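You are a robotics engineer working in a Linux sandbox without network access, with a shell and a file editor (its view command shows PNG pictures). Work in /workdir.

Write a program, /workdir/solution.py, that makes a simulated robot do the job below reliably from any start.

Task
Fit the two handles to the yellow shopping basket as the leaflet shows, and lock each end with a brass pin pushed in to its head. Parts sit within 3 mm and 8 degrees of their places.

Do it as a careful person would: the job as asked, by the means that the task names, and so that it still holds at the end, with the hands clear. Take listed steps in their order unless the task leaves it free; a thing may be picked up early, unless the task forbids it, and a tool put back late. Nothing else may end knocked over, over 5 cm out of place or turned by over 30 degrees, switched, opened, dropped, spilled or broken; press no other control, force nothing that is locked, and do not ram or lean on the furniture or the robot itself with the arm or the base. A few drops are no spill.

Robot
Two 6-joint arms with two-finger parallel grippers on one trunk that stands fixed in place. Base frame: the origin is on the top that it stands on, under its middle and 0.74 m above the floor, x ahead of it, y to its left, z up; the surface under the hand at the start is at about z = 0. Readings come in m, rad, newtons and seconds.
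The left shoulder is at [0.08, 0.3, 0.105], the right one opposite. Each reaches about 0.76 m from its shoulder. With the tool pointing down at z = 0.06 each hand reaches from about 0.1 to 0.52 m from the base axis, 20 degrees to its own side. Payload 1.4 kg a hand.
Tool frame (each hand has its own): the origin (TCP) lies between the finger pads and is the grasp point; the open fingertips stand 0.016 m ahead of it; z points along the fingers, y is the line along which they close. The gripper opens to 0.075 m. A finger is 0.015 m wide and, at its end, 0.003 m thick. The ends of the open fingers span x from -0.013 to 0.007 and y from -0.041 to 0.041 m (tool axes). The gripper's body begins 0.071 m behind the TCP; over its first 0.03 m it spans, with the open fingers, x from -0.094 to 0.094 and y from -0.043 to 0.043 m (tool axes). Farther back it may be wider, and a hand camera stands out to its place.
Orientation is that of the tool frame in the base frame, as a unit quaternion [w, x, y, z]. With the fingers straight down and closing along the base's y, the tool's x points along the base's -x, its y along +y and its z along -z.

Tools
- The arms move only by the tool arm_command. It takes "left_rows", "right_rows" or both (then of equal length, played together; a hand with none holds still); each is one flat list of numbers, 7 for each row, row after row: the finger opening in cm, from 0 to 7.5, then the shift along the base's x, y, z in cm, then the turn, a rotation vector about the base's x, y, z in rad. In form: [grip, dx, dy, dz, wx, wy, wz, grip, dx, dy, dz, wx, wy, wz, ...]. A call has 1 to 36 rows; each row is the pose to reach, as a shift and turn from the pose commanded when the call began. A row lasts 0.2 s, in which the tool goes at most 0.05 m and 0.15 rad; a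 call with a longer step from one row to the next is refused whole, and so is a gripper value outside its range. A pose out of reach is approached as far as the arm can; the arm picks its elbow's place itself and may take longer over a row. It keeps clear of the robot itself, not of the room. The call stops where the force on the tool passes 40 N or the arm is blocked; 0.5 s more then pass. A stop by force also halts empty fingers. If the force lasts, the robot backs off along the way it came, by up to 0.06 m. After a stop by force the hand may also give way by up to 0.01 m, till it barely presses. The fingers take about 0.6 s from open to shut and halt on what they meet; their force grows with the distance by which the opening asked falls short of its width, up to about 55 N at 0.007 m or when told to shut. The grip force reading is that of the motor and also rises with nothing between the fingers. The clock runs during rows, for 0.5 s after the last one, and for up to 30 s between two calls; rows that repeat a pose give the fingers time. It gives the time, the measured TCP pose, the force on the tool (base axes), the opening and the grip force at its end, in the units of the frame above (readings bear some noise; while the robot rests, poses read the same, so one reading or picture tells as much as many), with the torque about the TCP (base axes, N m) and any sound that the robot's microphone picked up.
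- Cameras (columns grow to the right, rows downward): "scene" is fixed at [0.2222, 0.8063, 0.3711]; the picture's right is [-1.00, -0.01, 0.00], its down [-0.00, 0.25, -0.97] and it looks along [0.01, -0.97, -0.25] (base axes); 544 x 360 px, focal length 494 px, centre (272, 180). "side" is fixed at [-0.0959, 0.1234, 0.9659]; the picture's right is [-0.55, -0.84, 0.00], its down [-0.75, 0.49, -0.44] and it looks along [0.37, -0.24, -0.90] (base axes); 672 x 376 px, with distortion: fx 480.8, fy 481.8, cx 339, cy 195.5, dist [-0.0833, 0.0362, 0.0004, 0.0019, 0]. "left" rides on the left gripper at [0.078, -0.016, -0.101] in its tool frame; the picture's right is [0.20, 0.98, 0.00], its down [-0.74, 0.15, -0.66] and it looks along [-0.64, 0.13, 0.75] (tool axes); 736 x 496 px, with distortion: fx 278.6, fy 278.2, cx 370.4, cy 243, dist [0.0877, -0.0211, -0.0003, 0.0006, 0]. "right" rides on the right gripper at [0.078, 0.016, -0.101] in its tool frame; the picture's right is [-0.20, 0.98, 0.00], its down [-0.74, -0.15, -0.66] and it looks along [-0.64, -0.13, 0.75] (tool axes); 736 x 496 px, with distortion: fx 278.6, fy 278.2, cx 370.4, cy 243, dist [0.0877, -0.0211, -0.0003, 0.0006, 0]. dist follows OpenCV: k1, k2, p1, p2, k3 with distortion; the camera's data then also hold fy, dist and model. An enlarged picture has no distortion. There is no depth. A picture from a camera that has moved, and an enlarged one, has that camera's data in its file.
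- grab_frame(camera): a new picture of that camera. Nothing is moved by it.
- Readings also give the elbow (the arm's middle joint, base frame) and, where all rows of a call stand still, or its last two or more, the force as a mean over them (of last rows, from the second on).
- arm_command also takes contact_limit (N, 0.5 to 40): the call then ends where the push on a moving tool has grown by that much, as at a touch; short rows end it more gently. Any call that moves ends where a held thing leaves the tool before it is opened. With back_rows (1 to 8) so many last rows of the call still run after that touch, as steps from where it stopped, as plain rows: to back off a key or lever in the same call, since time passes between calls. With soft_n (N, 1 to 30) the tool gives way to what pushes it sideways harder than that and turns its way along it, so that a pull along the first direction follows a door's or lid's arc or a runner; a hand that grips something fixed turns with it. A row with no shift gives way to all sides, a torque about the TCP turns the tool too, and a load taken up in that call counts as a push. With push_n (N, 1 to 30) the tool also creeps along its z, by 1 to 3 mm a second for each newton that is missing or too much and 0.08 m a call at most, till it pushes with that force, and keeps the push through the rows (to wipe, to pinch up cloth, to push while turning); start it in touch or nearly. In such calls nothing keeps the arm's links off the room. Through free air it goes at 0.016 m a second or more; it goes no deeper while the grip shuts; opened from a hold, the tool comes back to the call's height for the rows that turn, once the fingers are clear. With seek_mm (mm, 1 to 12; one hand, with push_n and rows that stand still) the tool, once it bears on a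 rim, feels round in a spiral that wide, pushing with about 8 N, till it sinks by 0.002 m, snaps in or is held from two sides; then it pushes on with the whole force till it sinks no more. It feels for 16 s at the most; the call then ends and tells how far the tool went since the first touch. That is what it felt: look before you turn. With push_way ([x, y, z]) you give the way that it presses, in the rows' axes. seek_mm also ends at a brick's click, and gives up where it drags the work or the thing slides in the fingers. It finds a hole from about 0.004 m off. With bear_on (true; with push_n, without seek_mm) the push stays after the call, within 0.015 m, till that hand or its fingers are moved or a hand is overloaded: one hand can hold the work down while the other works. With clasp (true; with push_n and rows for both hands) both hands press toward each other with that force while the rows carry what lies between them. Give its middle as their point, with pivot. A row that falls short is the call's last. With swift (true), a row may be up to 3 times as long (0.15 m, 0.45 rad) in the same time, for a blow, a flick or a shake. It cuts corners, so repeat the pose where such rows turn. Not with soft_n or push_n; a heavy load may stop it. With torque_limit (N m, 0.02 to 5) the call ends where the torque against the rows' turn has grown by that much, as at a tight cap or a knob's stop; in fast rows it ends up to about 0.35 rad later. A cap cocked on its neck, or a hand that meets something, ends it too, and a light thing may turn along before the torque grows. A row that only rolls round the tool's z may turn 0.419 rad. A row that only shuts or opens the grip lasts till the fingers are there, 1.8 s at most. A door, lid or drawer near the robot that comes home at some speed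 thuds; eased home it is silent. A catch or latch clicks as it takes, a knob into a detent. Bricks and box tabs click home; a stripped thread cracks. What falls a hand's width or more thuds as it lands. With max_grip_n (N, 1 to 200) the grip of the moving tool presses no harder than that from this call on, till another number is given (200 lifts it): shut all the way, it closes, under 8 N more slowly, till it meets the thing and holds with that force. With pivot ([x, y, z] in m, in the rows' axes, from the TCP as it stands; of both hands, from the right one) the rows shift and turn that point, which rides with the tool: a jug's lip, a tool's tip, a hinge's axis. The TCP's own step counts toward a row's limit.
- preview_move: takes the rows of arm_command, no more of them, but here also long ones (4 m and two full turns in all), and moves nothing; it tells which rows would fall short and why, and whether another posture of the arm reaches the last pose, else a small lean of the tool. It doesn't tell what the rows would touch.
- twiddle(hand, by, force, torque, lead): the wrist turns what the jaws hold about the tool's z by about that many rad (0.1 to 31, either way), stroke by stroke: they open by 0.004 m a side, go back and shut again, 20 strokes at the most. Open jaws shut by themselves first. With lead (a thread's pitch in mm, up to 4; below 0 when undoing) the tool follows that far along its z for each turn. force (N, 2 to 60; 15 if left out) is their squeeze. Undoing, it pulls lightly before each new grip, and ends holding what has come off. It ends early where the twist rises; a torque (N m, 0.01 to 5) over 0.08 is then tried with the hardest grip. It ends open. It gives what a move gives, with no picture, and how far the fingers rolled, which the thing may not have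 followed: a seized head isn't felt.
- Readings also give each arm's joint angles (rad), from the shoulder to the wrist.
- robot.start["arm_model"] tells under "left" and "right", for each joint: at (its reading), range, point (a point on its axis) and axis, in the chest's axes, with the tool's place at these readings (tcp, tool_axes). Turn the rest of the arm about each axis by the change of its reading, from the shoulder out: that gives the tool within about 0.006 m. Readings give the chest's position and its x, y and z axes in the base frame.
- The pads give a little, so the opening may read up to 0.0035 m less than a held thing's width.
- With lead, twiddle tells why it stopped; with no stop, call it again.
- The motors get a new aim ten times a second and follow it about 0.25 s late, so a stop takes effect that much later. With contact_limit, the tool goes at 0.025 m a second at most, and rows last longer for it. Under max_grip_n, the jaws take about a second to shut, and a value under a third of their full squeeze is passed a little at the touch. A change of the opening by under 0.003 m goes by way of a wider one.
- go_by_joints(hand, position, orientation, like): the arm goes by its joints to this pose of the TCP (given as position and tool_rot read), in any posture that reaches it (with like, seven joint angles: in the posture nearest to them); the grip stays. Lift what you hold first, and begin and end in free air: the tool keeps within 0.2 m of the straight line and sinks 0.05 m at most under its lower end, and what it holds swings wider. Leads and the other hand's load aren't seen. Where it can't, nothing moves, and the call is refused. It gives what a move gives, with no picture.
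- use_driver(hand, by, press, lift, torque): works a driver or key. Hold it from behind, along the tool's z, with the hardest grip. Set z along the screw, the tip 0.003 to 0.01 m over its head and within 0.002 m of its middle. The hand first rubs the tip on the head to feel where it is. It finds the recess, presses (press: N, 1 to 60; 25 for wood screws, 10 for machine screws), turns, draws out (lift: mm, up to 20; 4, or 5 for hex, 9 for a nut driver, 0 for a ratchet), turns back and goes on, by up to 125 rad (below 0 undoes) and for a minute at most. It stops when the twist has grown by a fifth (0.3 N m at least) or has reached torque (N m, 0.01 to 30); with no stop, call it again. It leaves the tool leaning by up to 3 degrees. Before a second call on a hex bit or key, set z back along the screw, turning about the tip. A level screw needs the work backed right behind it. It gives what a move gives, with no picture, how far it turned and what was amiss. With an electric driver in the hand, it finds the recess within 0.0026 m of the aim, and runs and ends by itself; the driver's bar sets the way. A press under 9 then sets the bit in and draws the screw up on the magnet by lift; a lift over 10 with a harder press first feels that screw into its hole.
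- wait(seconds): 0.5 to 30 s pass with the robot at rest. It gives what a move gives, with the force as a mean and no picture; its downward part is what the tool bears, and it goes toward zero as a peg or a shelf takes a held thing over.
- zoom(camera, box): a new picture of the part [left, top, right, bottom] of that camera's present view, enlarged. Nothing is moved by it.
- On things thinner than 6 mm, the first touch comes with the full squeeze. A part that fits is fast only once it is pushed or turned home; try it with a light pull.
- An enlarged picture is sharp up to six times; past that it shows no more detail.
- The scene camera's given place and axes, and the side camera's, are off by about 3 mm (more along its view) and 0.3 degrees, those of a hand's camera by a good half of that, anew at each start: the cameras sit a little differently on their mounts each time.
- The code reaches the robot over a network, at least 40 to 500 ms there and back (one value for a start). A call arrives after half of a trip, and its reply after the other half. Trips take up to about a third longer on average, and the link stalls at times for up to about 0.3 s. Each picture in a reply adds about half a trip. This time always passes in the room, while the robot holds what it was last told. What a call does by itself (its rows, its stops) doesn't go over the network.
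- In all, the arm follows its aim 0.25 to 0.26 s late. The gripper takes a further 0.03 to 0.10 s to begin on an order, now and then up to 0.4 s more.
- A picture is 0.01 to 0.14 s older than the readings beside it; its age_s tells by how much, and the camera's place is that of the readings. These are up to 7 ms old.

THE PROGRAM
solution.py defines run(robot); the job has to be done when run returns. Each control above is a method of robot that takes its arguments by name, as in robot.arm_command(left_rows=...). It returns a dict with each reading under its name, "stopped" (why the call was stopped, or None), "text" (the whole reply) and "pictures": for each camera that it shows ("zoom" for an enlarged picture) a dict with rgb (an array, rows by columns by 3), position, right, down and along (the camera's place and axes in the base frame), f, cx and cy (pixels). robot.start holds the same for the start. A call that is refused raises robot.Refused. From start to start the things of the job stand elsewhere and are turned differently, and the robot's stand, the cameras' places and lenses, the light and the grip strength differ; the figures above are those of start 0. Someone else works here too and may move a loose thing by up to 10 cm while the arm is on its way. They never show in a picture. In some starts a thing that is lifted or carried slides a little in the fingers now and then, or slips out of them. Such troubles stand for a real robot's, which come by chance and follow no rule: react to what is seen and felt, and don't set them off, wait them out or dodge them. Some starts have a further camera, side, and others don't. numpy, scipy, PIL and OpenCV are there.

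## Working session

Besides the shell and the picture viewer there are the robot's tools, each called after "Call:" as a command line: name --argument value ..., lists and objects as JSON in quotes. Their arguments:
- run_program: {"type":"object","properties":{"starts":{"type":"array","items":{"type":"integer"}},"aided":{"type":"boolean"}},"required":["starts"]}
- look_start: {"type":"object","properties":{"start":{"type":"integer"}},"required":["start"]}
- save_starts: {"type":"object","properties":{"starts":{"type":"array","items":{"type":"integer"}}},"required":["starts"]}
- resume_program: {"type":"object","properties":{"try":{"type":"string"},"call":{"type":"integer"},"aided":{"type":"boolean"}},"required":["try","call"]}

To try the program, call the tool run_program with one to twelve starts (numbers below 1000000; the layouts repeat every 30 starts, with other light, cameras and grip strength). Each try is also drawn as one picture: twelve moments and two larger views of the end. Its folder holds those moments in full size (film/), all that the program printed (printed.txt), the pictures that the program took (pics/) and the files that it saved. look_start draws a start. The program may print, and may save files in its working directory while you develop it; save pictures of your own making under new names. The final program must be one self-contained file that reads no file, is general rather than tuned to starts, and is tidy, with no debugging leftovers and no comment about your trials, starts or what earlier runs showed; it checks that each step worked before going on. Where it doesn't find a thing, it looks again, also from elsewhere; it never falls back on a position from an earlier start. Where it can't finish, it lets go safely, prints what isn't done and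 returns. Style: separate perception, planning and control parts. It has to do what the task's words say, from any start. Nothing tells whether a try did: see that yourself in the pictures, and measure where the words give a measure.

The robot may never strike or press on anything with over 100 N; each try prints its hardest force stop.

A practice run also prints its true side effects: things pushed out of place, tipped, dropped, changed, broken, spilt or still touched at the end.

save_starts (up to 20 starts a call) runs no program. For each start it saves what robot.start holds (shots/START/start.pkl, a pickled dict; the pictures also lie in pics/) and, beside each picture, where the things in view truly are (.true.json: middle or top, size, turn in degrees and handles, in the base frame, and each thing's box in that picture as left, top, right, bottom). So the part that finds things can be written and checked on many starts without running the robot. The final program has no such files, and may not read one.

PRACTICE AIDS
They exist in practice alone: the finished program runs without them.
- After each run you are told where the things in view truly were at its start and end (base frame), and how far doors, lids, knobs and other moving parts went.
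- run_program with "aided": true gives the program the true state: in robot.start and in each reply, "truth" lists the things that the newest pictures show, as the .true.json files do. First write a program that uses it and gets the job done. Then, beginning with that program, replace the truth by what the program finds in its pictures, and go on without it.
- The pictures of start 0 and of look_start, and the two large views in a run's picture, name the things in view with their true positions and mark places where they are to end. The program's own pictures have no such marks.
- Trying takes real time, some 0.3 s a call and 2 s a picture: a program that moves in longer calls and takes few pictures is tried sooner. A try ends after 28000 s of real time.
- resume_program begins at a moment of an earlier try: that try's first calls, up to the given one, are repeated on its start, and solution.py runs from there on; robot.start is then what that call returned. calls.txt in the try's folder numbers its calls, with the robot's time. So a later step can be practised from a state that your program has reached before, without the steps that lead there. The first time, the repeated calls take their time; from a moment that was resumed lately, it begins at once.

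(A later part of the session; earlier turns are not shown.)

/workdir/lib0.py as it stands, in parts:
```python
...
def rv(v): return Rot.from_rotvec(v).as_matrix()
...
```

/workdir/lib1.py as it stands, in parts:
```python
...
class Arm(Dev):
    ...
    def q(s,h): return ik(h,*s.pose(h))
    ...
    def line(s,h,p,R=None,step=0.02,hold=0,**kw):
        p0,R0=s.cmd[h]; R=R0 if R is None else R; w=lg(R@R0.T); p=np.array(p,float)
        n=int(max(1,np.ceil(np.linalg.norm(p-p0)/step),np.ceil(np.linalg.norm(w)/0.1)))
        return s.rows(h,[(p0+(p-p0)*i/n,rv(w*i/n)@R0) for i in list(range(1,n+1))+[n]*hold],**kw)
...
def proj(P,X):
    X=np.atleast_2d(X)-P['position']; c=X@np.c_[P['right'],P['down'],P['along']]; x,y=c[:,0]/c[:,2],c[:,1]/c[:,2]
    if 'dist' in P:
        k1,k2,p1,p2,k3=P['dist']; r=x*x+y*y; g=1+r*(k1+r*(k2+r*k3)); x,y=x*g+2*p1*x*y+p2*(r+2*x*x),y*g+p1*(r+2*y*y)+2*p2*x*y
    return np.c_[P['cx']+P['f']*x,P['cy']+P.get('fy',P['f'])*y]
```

View /workdir/tmp/a.png

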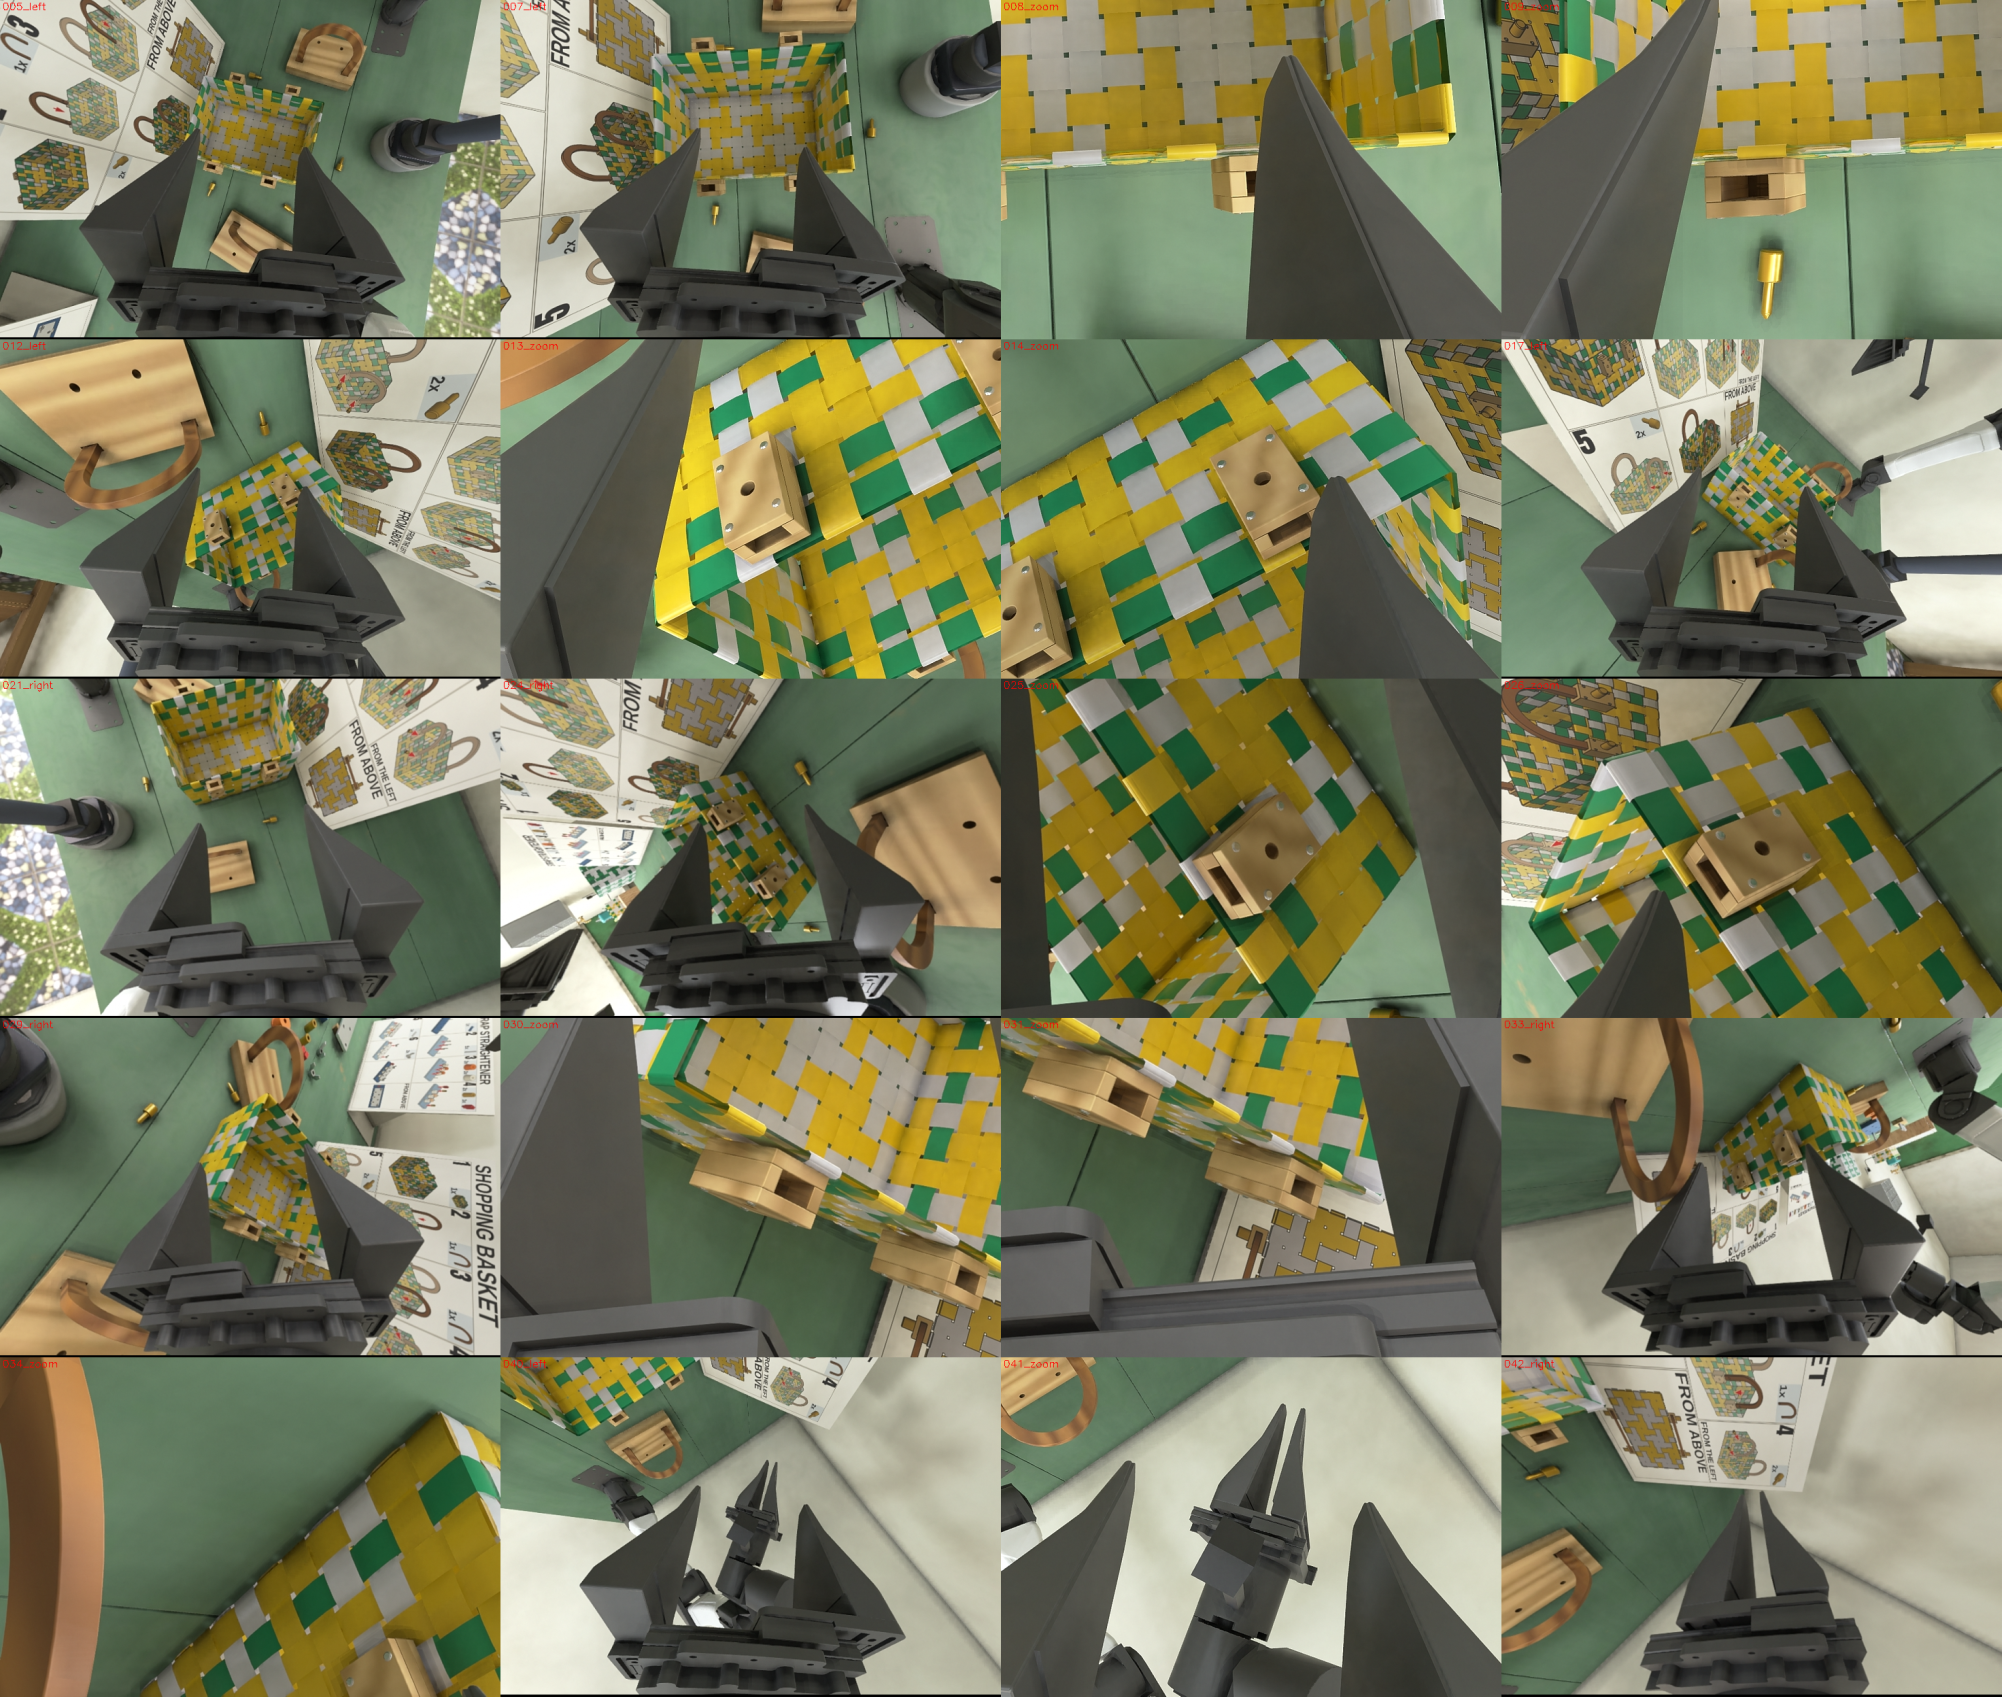

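```bash
cd /workdir; cat > crop.py <<'E'
import sys,cv2,numpy as np
# crop.py out k  file:x0,y0,w,h ...
out=sys.argv[1];k=float(sys.argv[2]);ims=[]
for a in sys.argv[3:]:
    f,b=a.split(':');x,y,w,h=map(int,b.split(','));im=cv2.imread(f)[y:y+h,x:x+w]
    im=cv2.resize(im,None,fx=k,fy=k,interpolation=cv2.INTER_CUBIC)
    for u in range(-(-x//20)*20,x+w,20):
        U=int((u-x+0.5)*k);cv2.line(im,(U,0),(U,8),(0,0,255),1);cv2.putText(im,str(u),(U-12,20),0,0.4,(0,0,255),1)
    for v in range(-(-y//20)*20,y+h,20):
        V=int((v-y+0.5)*k);cv2.line(im,(0,V),(8,V),(0,0,255),1);cv2.putText(im,str(v),(10,V+4),0,0.4,(0,0,255),1)
    ims.append(im)
H=max(i.shape[0] for i in ims)
cv2.imwrite(out,np.hstack([np.pad(i,((0,H-i.shape[0]),(0,0),(0,0))) for i in ims]))
E
p=runs/007_start4/pics; python3 crop.py tmp/a.png 3 $p/009_zoom.png:290,220,170,260 $p/013_zoom.png:300,110,170,230 $p/026_zoom.png:260,160,220,200; cat $p/009_zoom.json
```

```text
{"position": [0.2889, 0.1307, 0.3082], "right": [-0.9992, 0.0388, -0.0056], "down": [0.039, 0.9983, -0.0431], "along": [0.0039, -0.0433, -0.9991], "f": 987.3, "cx": 586.6, "cy": 158.9, "age_s": 0.072}
```

View /workdir/tmp/a.png

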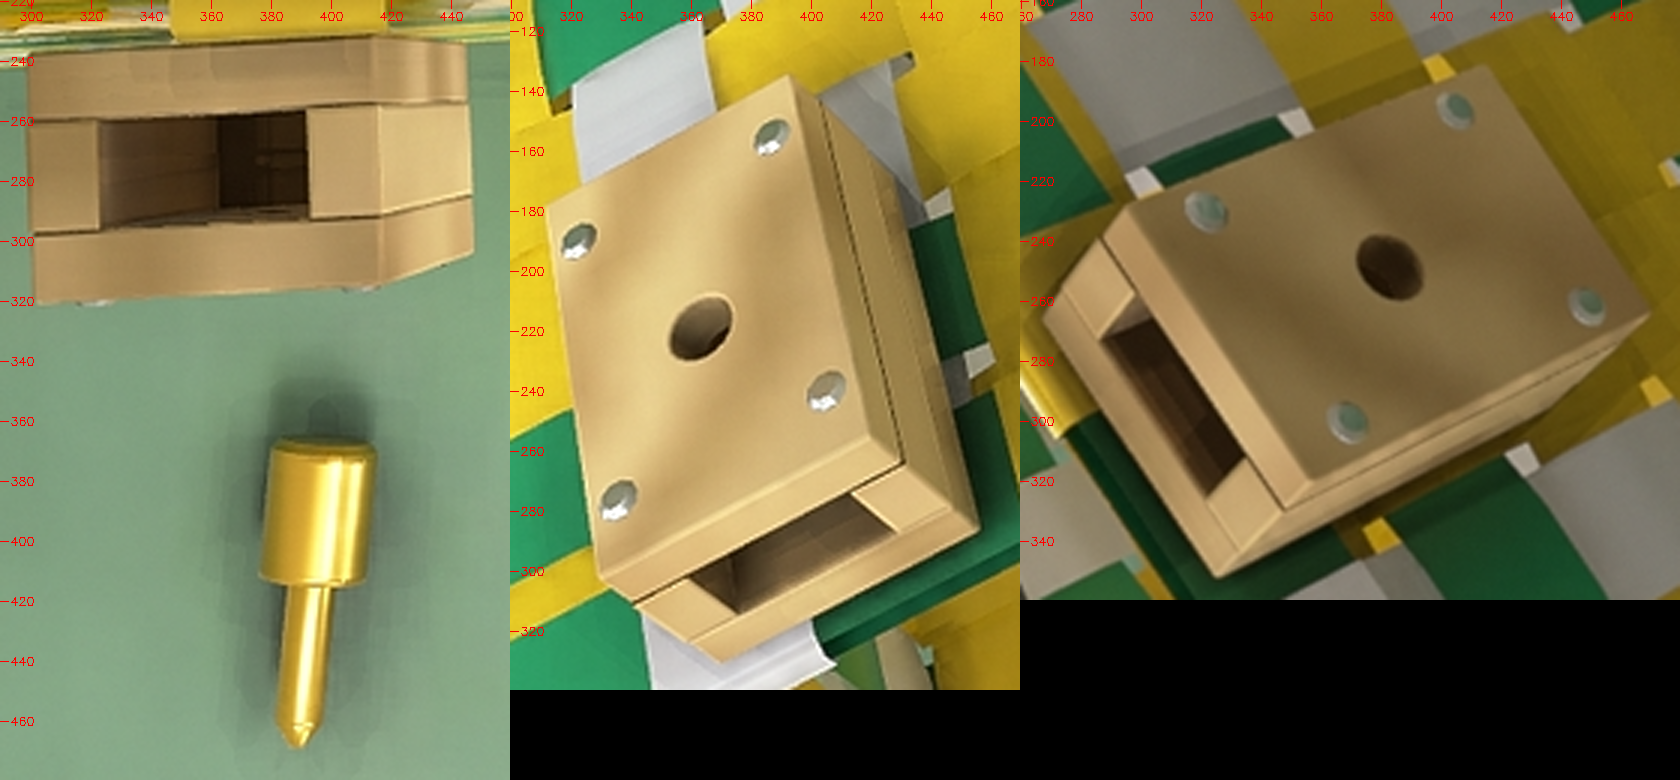

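```bash
cd /workdir; p=runs/007_start4/pics; python3 crop.py tmp/a.png 2.5 $p/014_zoom.png:290,110,190,230 $p/014_zoom.png:0,300,120,196 $p/025_zoom.png:280,150,210,220 $p/030_zoom.png:270,170,220,160
```

```text
(no output)
```

View /workdir/tmp/a.png

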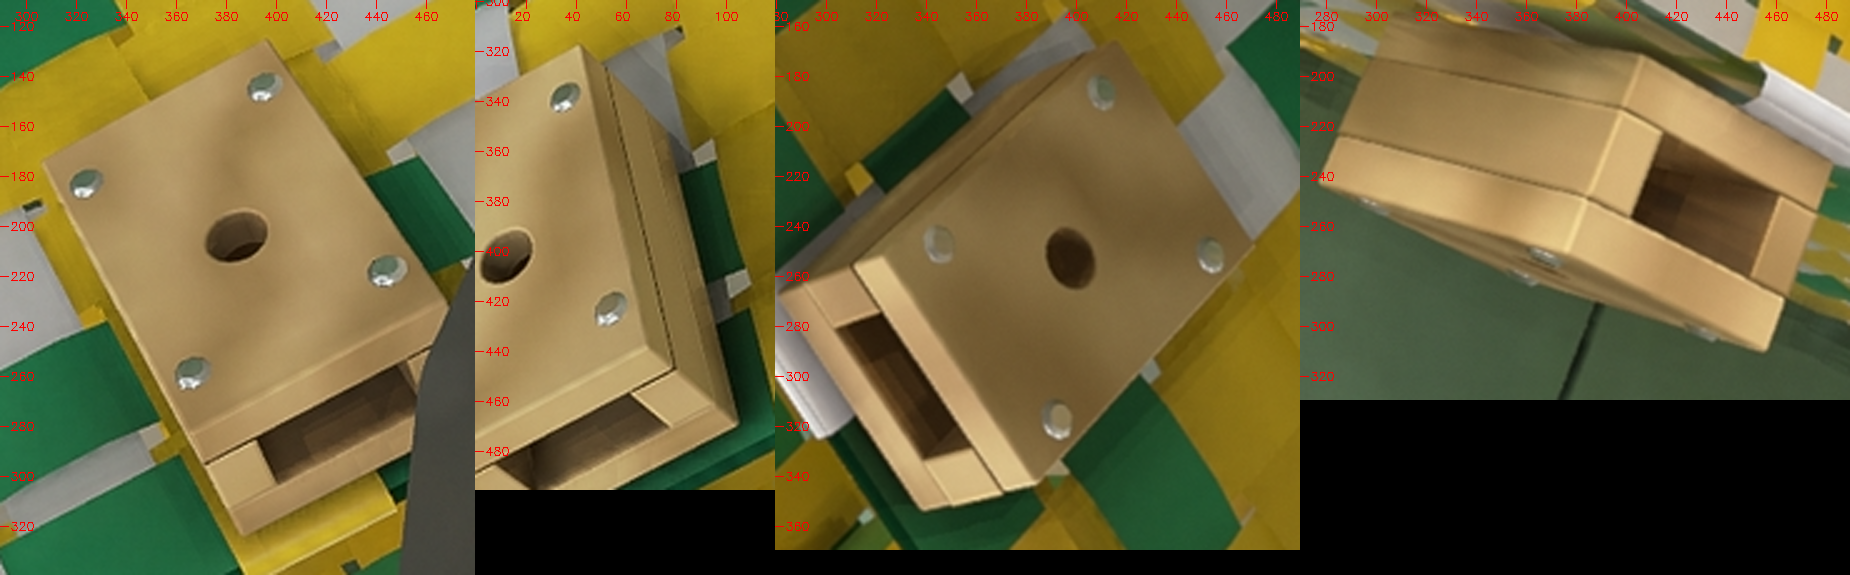

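```bash
cd /workdir; cat > ba.py <<'E'
exec(open('lib0.py').read()); exec(open('lib1.py').read())
import json,cv2
from scipy.optimize import least_squares
def load(run,n):
    import glob
    f=glob.glob(f'{run}/pics/{n:03d}_*.json')[0]; P=json.load(open(f)); P={k:(np.array(v) if isinstance(v,list) else v) for k,v in P.items()}
    P['rgb']=cv2.imread(f[:-5]+'.png')[:,:,::-1].copy(); return P
R7='runs/007_start4'
def c(k,off,x0,y0): return lambda u,v:((u-off+.5)/k+x0-.5,(v+.5)/k+y0-.5)
obs=[]
def add(n,grp,sx,sy,f,pts):
    for name,uv in pts.items(): obs.append((n,grp,sx,sy,name,f(*uv)))
add(13,0,-1,1,c(3,510,300,110),{'fb-':(548,208),'fb+':(790,74),'ft+':(869,432),'ft-':(601,577),'bt+':(980,528),'bt-':(722,662),'h':(700,328),'sf+':(850,492),'sb+':(895,531),'sb-':(738,612),'sf-':(690,577),'rb-':(577,242),'rb+':(770,136),'rt+':(825,391),'rt-':(618,499)})
add(14,0,1,1,c(2.5,0,290,110),{'fb-':(41,163),'fb+':(267,41),'ft+':(450,306),'ft-':(190,437),'bt-':(243,535),'h':(236,235),'sf-':(258,437),'sb-':(276,484),'sf+':(408,359),'rb-':(85,184),'rb+':(264,87),'rt+':(387,271),'rt-':(192,373)})
add(25,1,-1,-1,c(2.5,775,280,150),{'fb+':(1117,41),'fb-':(1255,245),'ft+':(882,255),'ft-':(1038,485),'bt+':(780,294),'bt-':(925,511),'h':(1070,259),'sf+':(881,312),'sb+':(835,327),'sb-':(927,460),'sf-':(972,452),'rb+':(1100,91),'rb-':(1211,254),'rt+':(938,244),'rt-':(1057,419)})
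add(26,1,1,-1,c(3,1020,260,160),{'fb+':(1490,67),'fb-':(1651,312),'ft+':(1132,204),'ft-':(1315,481),'bt+':(1042,316),'bt-':(1218,577),'h':(1390,267),'sf+':(1135,296),'sb+':(1100,338),'sb-':(1208,497),'sf-':(1248,456)})
names=['w','front','back','top','bot','hole','sw','sf','sb','rx','rt','rb']
x0=np.array([12.3,88.8,71.2,104,66,87,7.3,83.8,76.2,9,99,70])
def pt(d,sx,sy,n):
    d=dict(zip(names,d)); s={'+':1,'-':-1}.get(n[-1],0)
    if n=='h': v=(0,d['front'],d['hole'])
    elif n[0]=='r': v=(s*d['rx'],d['front']+0.4,d[n[:2]])
    elif n[0]=='s': v=(s*d['sw'],d[n[:2]],d['top'])
    else: v=(s*d['w'],d['front' if n[0]=='f' else 'back'],d['top' if n[1]=='t' else 'bot'])
    return np.array([sx*50+v[0],sy*v[1],v[2]])/1000
def moved(P,x):
    Q=dict(P);R=rv(x[3:6]);Q['position']=P['position']+x[:3]
    for k in('right','down','along'):Q[k]=R@P[k]
    return Q
B=np.array([0.29,0.06,0])
if __name__=='__main__':
  PP={n:load(R7,n) for n in (13,14,25,26)}
  def res(x):
    r=[proj(moved(PP[n],x[12+6*g:18+6*g]),pt(x[:12],sx,sy,nm)+B)[0]-uv for n,g,sx,sy,nm,uv in obs]
    return np.r_[np.ravel(r),(x[1]-88.8)*10,(x[3]-104)*10]
  s=least_squares(res,np.r_[x0,np.zeros(12)],loss='soft_l1'); print(dict(zip(names,np.round(s.x[:12],2).tolist()))); print(s.x[12:].reshape(2,6),np.std(s.fun))
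  # rectified walls
  ims=[]
  for g,n,sy in ((0,12,1),(0,13,1),(0,14,1),(1,24,-1),(1,25,-1),(1,26,-1)):
    P=moved(load(R7,n),s.x[12+6*g:18+6*g]); X,Z=np.meshgrid(np.arange(-120,120,1/3),np.arange(120,-10,-1/3))
    uv=proj(P,np.c_[X.ravel(),X.ravel()*0+sy*70.5,Z.ravel()]/1000+B).reshape(*X.shape,2).astype('f4')
    ims.append(cv2.remap(P['rgb'],uv[...,0],uv[...,1],cv2.INTER_CUBIC)[:,:,::-1].copy())
    for x in range(-120,120,10): cv2.line(ims[-1],((x+120)*3,0),((x+120)*3,8 if x%50 else 20),(0,0,255))
    for z in range(0,120,10): cv2.line(ims[-1],(0,(120-z)*3),(8 if z%50 else 20,(120-z)*3),(0,0,255))
  cv2.imwrite('tmp/a.png',np.vstack([np.hstack(ims[:3]),np.hstack(ims[3:])]))
E
python3 ba.py
```

```text
{'w': 12.21, 'front': 88.8, 'back': 71.88, 'top': 104.0, 'bot': 65.37, 'hole': 86.1, 'sw': 7.37, 'sf': 83.78, 'sb': 76.69, 'rx': 9.52, 'rt': 98.33, 'rb': 71.24}
[[ 0.0039 -0.0001 -0.0087 -0.0258  0.0222 -0.0375]
 [-0.0045 -0.0049 -0.0029  0.0044 -0.0052 -0.034 ]] 0.5986407231283674
```

View /workdir/tmp/a.png

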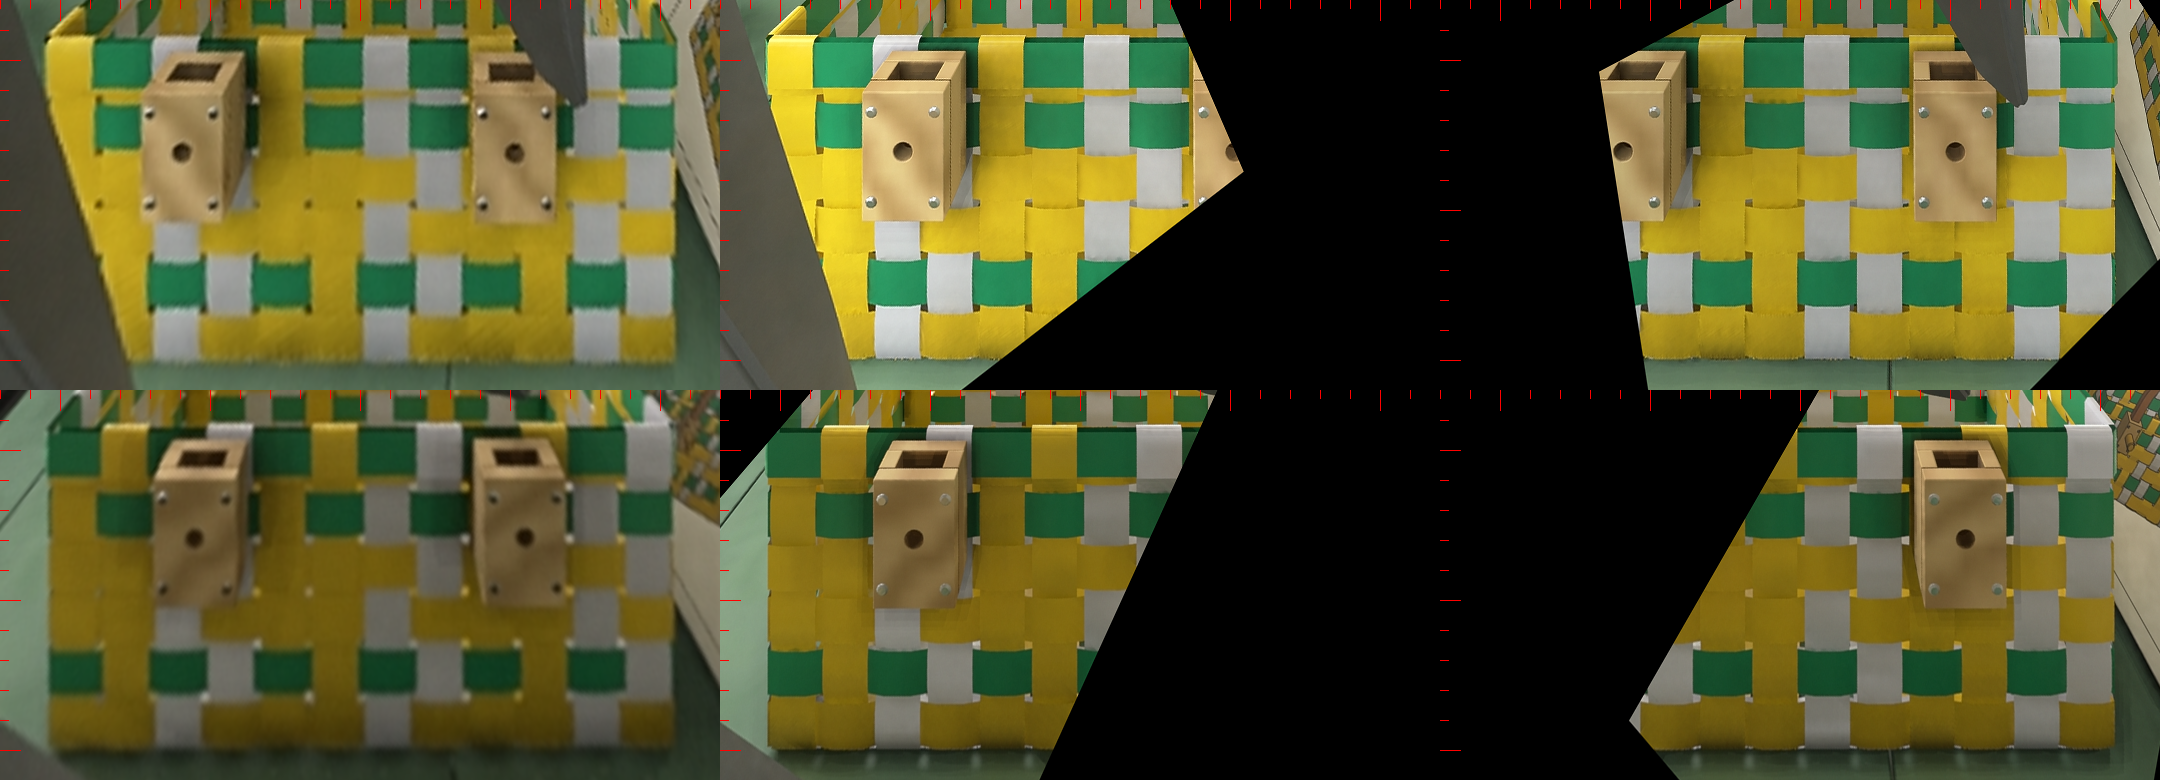

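```bash
cd /workdir; mkdir -p src; cat > src/10_base.py <<'E'
"""Fits two handles to a woven basket and locks their four ends with brass pins."""

import itertools
from dataclasses import dataclass, field

import cv2
import numpy as np
from scipy.optimize import least_squares
from scipy.spatial.transform import Rotation

# =============================================================================
# Rigid motions
# =============================================================================

MM = 0.001
EX, EY, EZ = np.eye(3)


def turn(rotvec):
    return Rotation.from_rotvec(np.array(rotvec, float)).as_matrix()


def rotvec(matrix):
    return Rotation.from_matrix(matrix[..., :3, :3]).as_rotvec()


def pose(position=(0, 0, 0), rotation=np.eye(3)):
    result = np.eye(4)
    result[:3, :3], result[:3, 3] = rotation, position
    return result


def upright(x, y, yaw, z=0.0):
    return pose((x, y, z), turn(yaw * EZ))


def inverse(frame):
    return np.linalg.inv(frame)


def carry(frame, points):
    """The points, given in the frame, in the axes that the frame is given in."""
    return np.asarray(points) @ frame[:3, :3].T + frame[:3, 3]


def nudge(step):
    """The motion of a six-vector: shift, then rotation vector."""
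    return pose(step[:3], turn(step[3:]))


def six(frame):
    return np.r_[frame[:3, 3], rotvec(frame)]


def shifted(frame, shift):
    return pose(shift) @ frame


def yaw_of(frame):
    return np.arctan2(frame[1, 0], frame[0, 0])


def wrap(angle, period=2 * np.pi):
    return (angle + period / 2) % period - period / 2


def unit(vector):
    return vector / np.maximum(np.linalg.norm(vector, axis=-1, keepdims=True), 1e-12)


def length(vector):
    return np.linalg.norm(vector, axis=-1)

E
cat > src/30_picture.py <<'E'

# =============================================================================
# Perception: pictures
# =============================================================================

class Picture:
    """One picture with its lens. Points are given in the camera's axes."""

    def __init__(self, data):
        self.rgb = np.asarray(data["rgb"], np.float32)
        self.height, self.width = self.rgb.shape[:2]
        self.focal = np.array([data["f"], data.get("fy", data["f"])], float)
        self.centre = np.array([data["cx"], data["cy"]], float) - 0.5
        self.dist = np.array(data.get("dist", np.zeros(5)), float)
        axes = np.column_stack([data["right"], data["down"], data["along"]])
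        self.place = pose(data["position"], Rotation.from_matrix(axes).as_matrix())
        self.free = np.ones((self.height, self.width), np.float32)

    def project(self, points):
        depth = points[..., 2]
        x, y = (points[..., i] / np.maximum(depth, 1e-3) for i in (0, 1))
        k1, k2, p1, p2, k3 = self.dist
        r2 = x * x + y * y
        gain = 1 + r2 * (k1 + r2 * (k2 + r2 * k3))
        bent = np.stack([x * gain + 2 * p1 * x * y + p2 * (r2 + 2 * x * x),
                         y * gain + p1 * (r2 + 2 * y * y) + 2 * p2 * x * y], -1)
        bent[(r2 > 3.0) | (depth < 0.01)] = -50.0
        return bent * self.focal + self.centre

    def rays(self, pixels):
        matrix = np.array([[self.focal[0], 0, self.centre[0]], [0, self.focal[1], self.centre[1]], [0, 0, 1]])
        flat = cv2.undistortPoints(np.asarray(pixels, float).reshape(-1, 1, 2), matrix, self.dist)[:, 0]
        return np.c_[flat, np.ones(len(flat))]

    def shows(self, pixels):
        """Which pixels lie in the picture and are not covered by the gripper."""
        return sample(self.free, pixels, cv2.BORDER_CONSTANT) > 0.99


def sample(image, pixels, border=cv2.BORDER_REPLICATE):
    """The image's values at pixels of any array shape."""
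    flat = np.asarray(pixels, np.float32).reshape(-1, 2)
    grid = np.zeros((len(flat) // 1024 + 1, 1024, 2), np.float32)
    grid.reshape(-1, 2)[:len(flat)] = flat
    values = cv2.remap(image, grid, None, cv2.INTER_LINEAR, borderMode=border)
    return values.reshape(-1, *image.shape[2:])[:len(flat)].reshape(*np.shape(pixels)[:-1], *image.shape[2:])


def tint(rgb):
    """Redness and blueness; shade and colour cast leave differences of these alone."""
    logs = np.log(np.asarray(rgb, np.float32) + 14)
    return logs[..., [0, 2]] - logs[..., 1:2]

E
cat > dev.py <<'E'
import glob,json,pickle,os,sys
for f in sorted(glob.glob('/workdir/src/*.py')): exec(compile(open(f).read(),f,'exec'))
np.set_printoptions(precision=4,suppress=True,linewidth=160)
def loadpic(run,n):
    f=glob.glob(f'{run}/pics/{n:03d}_*.json')[0]; P=json.load(open(f))
    P['rgb']=cv2.imread(f[:-5]+'.png')[:,:,::-1].copy(); return Picture(P)
def bgr(p): return np.clip(p.rgb[:,:,::-1],0,255).astype(np.uint8).copy()
def tile(ims,n,out='/workdir/tmp/a.png',k=1):
    H=max(i.shape[0] for i in ims);W=max(i.shape[1] for i in ims)
    cs=[np.pad(i,((0,H-i.shape[0]),(0,W-i.shape[1]),(0,0))) for i in ims]
    while len(cs)%n: cs.append(np.zeros_like(cs[0]))
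    im=np.vstack([np.hstack(cs[i:i+n]) for i in range(0,len(cs),n)])
    if k!=1: im=cv2.resize(im,None,fx=k,fy=k,interpolation=cv2.INTER_AREA)
    cv2.imwrite(out,im)
def dots(im,uv,col,k=1,r=1):
    for u,v in np.reshape(uv,(-1,2)):
        if abs(u)<5000 and abs(v)<5000: cv2.circle(im,(int(((u+.5)*k-.5)*16),int(((v+.5)*k-.5)*16)),int(r*16),col,-1,cv2.LINE_AA,4)
E
cat > t.py <<'E'
from dev import *
# hand cameras' data across starts
for s in range(30):
    d=pickle.load(open(f'shots/{s}/start.pkl','rb')); o=[]
    for h in('left','right'):
        P=d['pictures'][h]; q=d[h+'_tool_rot']; T=pose(d[h+'_position'],Rotation.from_quat([*q[1:],q[0]]).as_matrix()); C=inverse(T)@Picture(P).place
        o+=[P['rgb'].shape[:2],P['f'],P['cx'],P['cy'],P['dist'][:2],np.round(C[:3,3]*1000,1),np.round(np.degrees(rotvec(C)),1)]
    if s<10: print(s,*o)
E
python3 t.py; p=runs/007_start4/pics; python3 crop.py tmp/a.png 3 $p/007_left.png:200,40,340,270 $p/021_right.png:200,0,260,200
```

```text
0 (496, 736) 278.6 370.4 243.0 [ 0.0877 -0.0211] [  77.7  -16.1 -100.6] [-34.5 -27.9  74.7] (496, 736) 278.6 370.4 243.0 [ 0.0877 -0.0211] [  78.8   15.7 -100.7] [-29.6 -36.3  96.8]
1 (496, 736) 278.6 370.4 243.0 [ 0.0877 -0.0211] [  77.9  -16.  -100.2] [-34.5 -28.   74.7] (496, 736) 278.6 370.4 243.0 [ 0.0877 -0.0211] [  79.1   14.9 -100.8] [-29.5 -36.3  96.8]
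2 (496, 736) 278.6 370.4 243.0 [ 0.0877 -0.0211] [  77.9  -16.4 -100.1] [-34.3 -28.1  74.7] (496, 736) 278.6 370.4 243.0 [ 0.0877 -0.0211] [  77.2   17.2 -100.8] [-29.4 -36.2  96.8]
3 (496, 736) 278.6 370.4 243.0 [ 0.0877 -0.0211] [  77.9  -16.4 -100.1] [-34.3 -27.9  74.7] (496, 736) 278.6 370.4 243.0 [ 0.0877 -0.0211] [  77.8   17.9 -101. ] [-29.5 -36.1  97. ]
4 (496, 736) 278.6 370.4 243.0 [ 0.0877 -0.0211] [  77.8  -16.2 -100.2] [-34.4 -28.   74.7] (496, 736) 278.6 370.4 243.0 [ 0.0877 -0.0211] [  78.4   17.5 -100.8] [-29.6 -36.3  96.8]
5 (496, 736) 278.6 370.4 243.0 [ 0.0877 -0.0211] [  77.7  -15.7 -100.5] [-34.4 -28.   74.7] (496, 736) 278.6 370.4 243.0 [ 0.0877 -0.0211] [  78.1   14.5 -100.8] [-29.5 -36.3  96.8]
6 (496, 736) 278.6 370.4 243.0 [ 0.0877 -0.0211] [  77.4  -16.3 -100.5] [-34.4 -27.9  74.6] (496, 736) 278.6 370.4 243.0 [ 0.0877 -0.0211] [  79.5   17.  -100.8] [-29.6 -36.3  96.8]
7 (496, 736) 278.6 370.4 243.0 [ 0.0877 -0.0211] [  77.3  -16.1 -100.7] [-34.4 -27.8  74.7] (496, 736) 278.6 370.4 243.0 [ 0.0877 -0.0211] [  78.8   16.4 -100.7] [-29.5 -36.3  96.8]
8 (496, 736) 278.6 370.4 243.0 [ 0.0877 -0.0211] [  77.3  -16.6 -100.3] [-34.4 -27.9  74.7] (496, 736) 278.6 370.4 243.0 [ 0.0877 -0.0211] [  77.2   17.8 -100.8] [-29.6 -36.3  96.8]
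9 (496, 736) 278.6 370.4 243.0 [ 0.0877 -0.0211] [  77.3  -16.1 -100.5] [-34.3 -27.9  74.7] (496, 736) 278.6 370.4 243.0 [ 0.0877 -0.0211] [  78.2   14.5 -100.8] [-29.5 -36.3  96.9]
```

View /workdir/tmp/a.png

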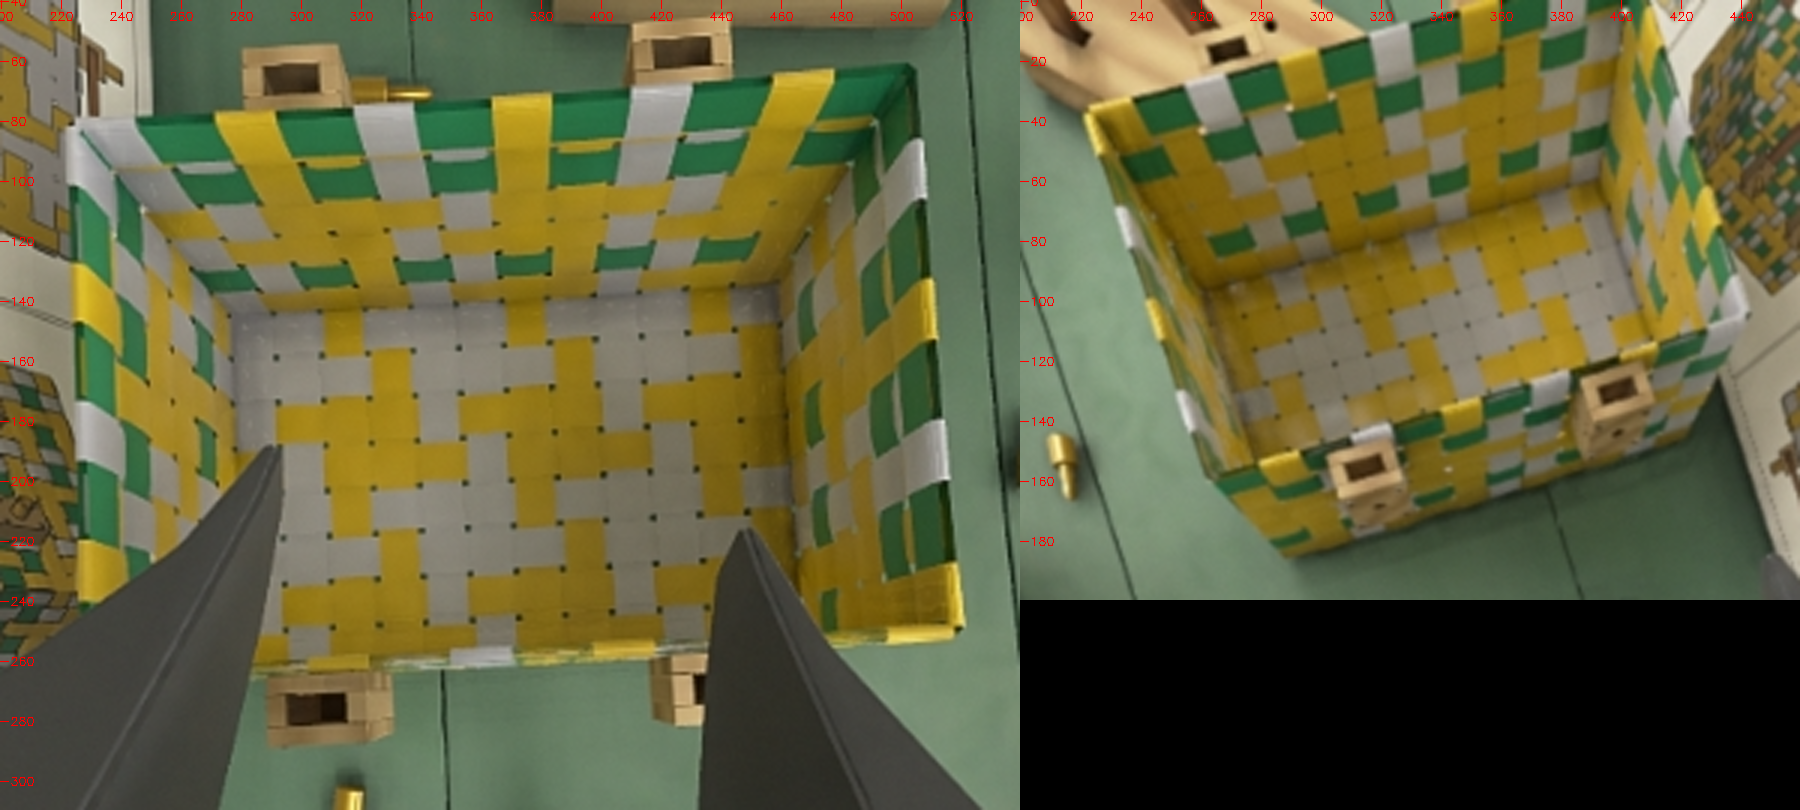

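```bash
cd /workdir; cat > t.py <<'E'
from dev import *
R7='runs/007_start4'; B=upright(0.29,0.06,0)
def pnp(n,X,uv):
    P=loadpic(R7,n); T0=inverse(P.place)@B; X=np.array(X)*MM
    s=least_squares(lambda x:(P.project(carry(T0@nudge(x),X))-uv).ravel(),np.zeros(6)); print(s.fun.std(),s.x); return P,T0@nudge(s.x)
P,T=pnp(7,[(106,-71,107),(-106,-71,107),(-106,71,107),(105,-70,1),(-105,-70,1),(50,-80.7,104.5),(-50,-80.7,104.5),(50,80.7,104.5)],[(222,82),(504,61),(520,249),(277,146),(458,134),(296.5,65.5),(427,57),(305,276)])
P2,T2=pnp(21,[(-106,71,107),(-106,-71,107),(106,-71,107),(-105,-70,1),(-50,80.7,104.5),(-50,-80.7,104.5),(50,-80.7,104.5)],[(222,35),(263,159),(443,103),(288,185),(269,16),(314,155),(399,130)])
def rect(P,T,o,a,b,na,nb):
    A,Bb=np.meshgrid(np.arange(0,na*17.5,.35),np.arange(nb*17.5,0,-.35))
    X=(np.array(o)+A[...,None]*np.array(a)+Bb[...,None]*np.array(b))*MM
    return np.clip(sample(P.rgb,P.project(carry(T,X)))[:,:,::-1],0,255).astype(np.uint8)
tile([rect(P,T,(-105,-70,1.5),EX,EY,12,8),rect(P,T,(-104,-70,0),EY,EZ,8,6),rect(P,T,(104,-70,0),EY,EZ,8,6),rect(P2,T2,(-105,-70,1.5),EX,EY,12,8),rect(P,T,(-105,-69,0),EX,EZ,12,6),rect(P2,T2,(-105,69,0),EX,EZ,12,6)],3)
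E
python3 t.py
```

```text
0.9758218336846517 [-0.0019  0.0087 -0.0077  0.059   0.017   0.0175]
0.6621526781168533 [-0.0002  0.0111  0.0079  0.0172 -0.0253  0.0287]
```

View /workdir/tmp/a.png

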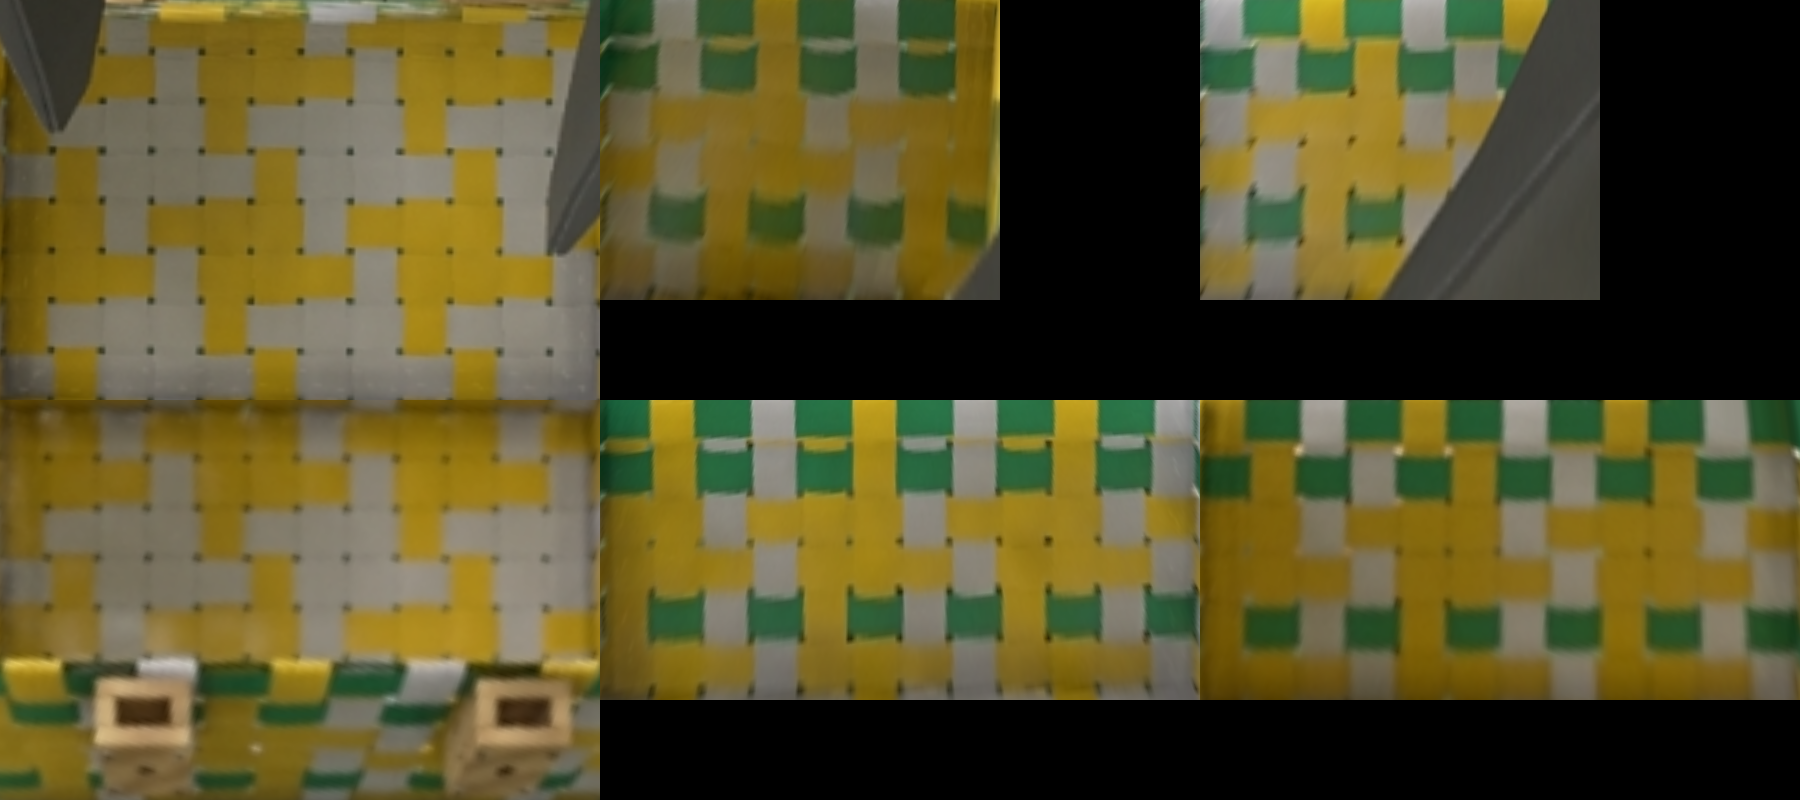

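```bash
cd /workdir; cat > t.py <<'E'
from dev import *
R='runs/005_start0'; D=pickle.load(open(R+'/dump.pkl','rb')); d=D['start']
def tool(d,h): q=d[h+'_tool_rot']; return pose(d[h+'_position'],Rotation.from_quat([*q[1:],q[0]]).as_matrix())
T=tool(d,'left'); P=loadpic(R,2); C=inverse(T)@P.place
for uv,y in [((436,325),.041),((401,331),.041),((384,112),.068),((214,222),.055),((310,275),.047),((120,190),.062),((24,180),.068),((19,143),.068),((62,55),.043),((405,20),.043),((480,205),-.0375),((447,207),-.0375),((470,30),-.0375)]:
    r=C[:3,:3]@P.rays([uv])[0]; print(uv,np.round((C[:3,3]+r*(y-C[1,3])/r[1])*1000,1))
P=Picture(d['pictures']['left']); C=inverse(T)@P.place
def tri(a,b,dy):
    ra,rb=(C[:3,:3]@P.rays([a,b]).T).T; t=np.linalg.lstsq(np.c_[ra,-rb],[0,dy,0],rcond=None)[0]; return np.round((C[:3,3]+t[0]*ra)*1000,1),np.round(1000*np.linalg.norm(t[0]*ra-t[1]*rb-[0,dy,0]),1)
print('tip-',tri((291,189),(370,204),-.0375),'tip+',tri((446,216),(373,204),.0375),'root outer-',tri((125,333),(286,342),-.0375),'root outer+',tri((541,332),(446,330),.0375))
ims=[cv2.resize(bgr(P)[150:,80:620],None,fx=1.8,fy=1.8),cv2.resize(bgr(loadpic(R,8))[150:,80:620],None,fx=1.8,fy=1.8)]
ims=[(255*(i/255.)**.6).astype(np.uint8) for i in ims]; tile(ims,2)
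E
python3 t.py
```

```text
(436, 325) [12.3 41.   8.2]
(401, 331) [ 1.8 41.  10. ]
(384, 112) [ 14.4  68.  -71.5]
(214, 222) [-42.   55.  -33.2]
(310, 275) [-20.4  47.  -11.9]
(120, 190) [-63.3  62.  -46.8]
(24, 180) [-85.7  68.  -53.1]
(19, 143) [-85.3  68.  -64. ]
(62, 55) [-84.2  43.  -79.2]
(405, 20) [ 13.6  43.  -88.1]
(480, 205) [  3.  -37.5   9.3]
(447, 207) [ -8.2 -37.5   9.8]
(470, 30) [  5.5 -37.5 -53.6]
tip- (array([  4.7, -38. ,  14.1]), np.float64(0.4)) tip+ (array([ 4.5, 38.5, 14.5]), np.float64(0.2)) root outer- (array([  3.4, -61.3, -61.1]), np.float64(0.8)) root outer+ (array([ -3.8,  66.6, -41.2]), np.float64(3.9))
```

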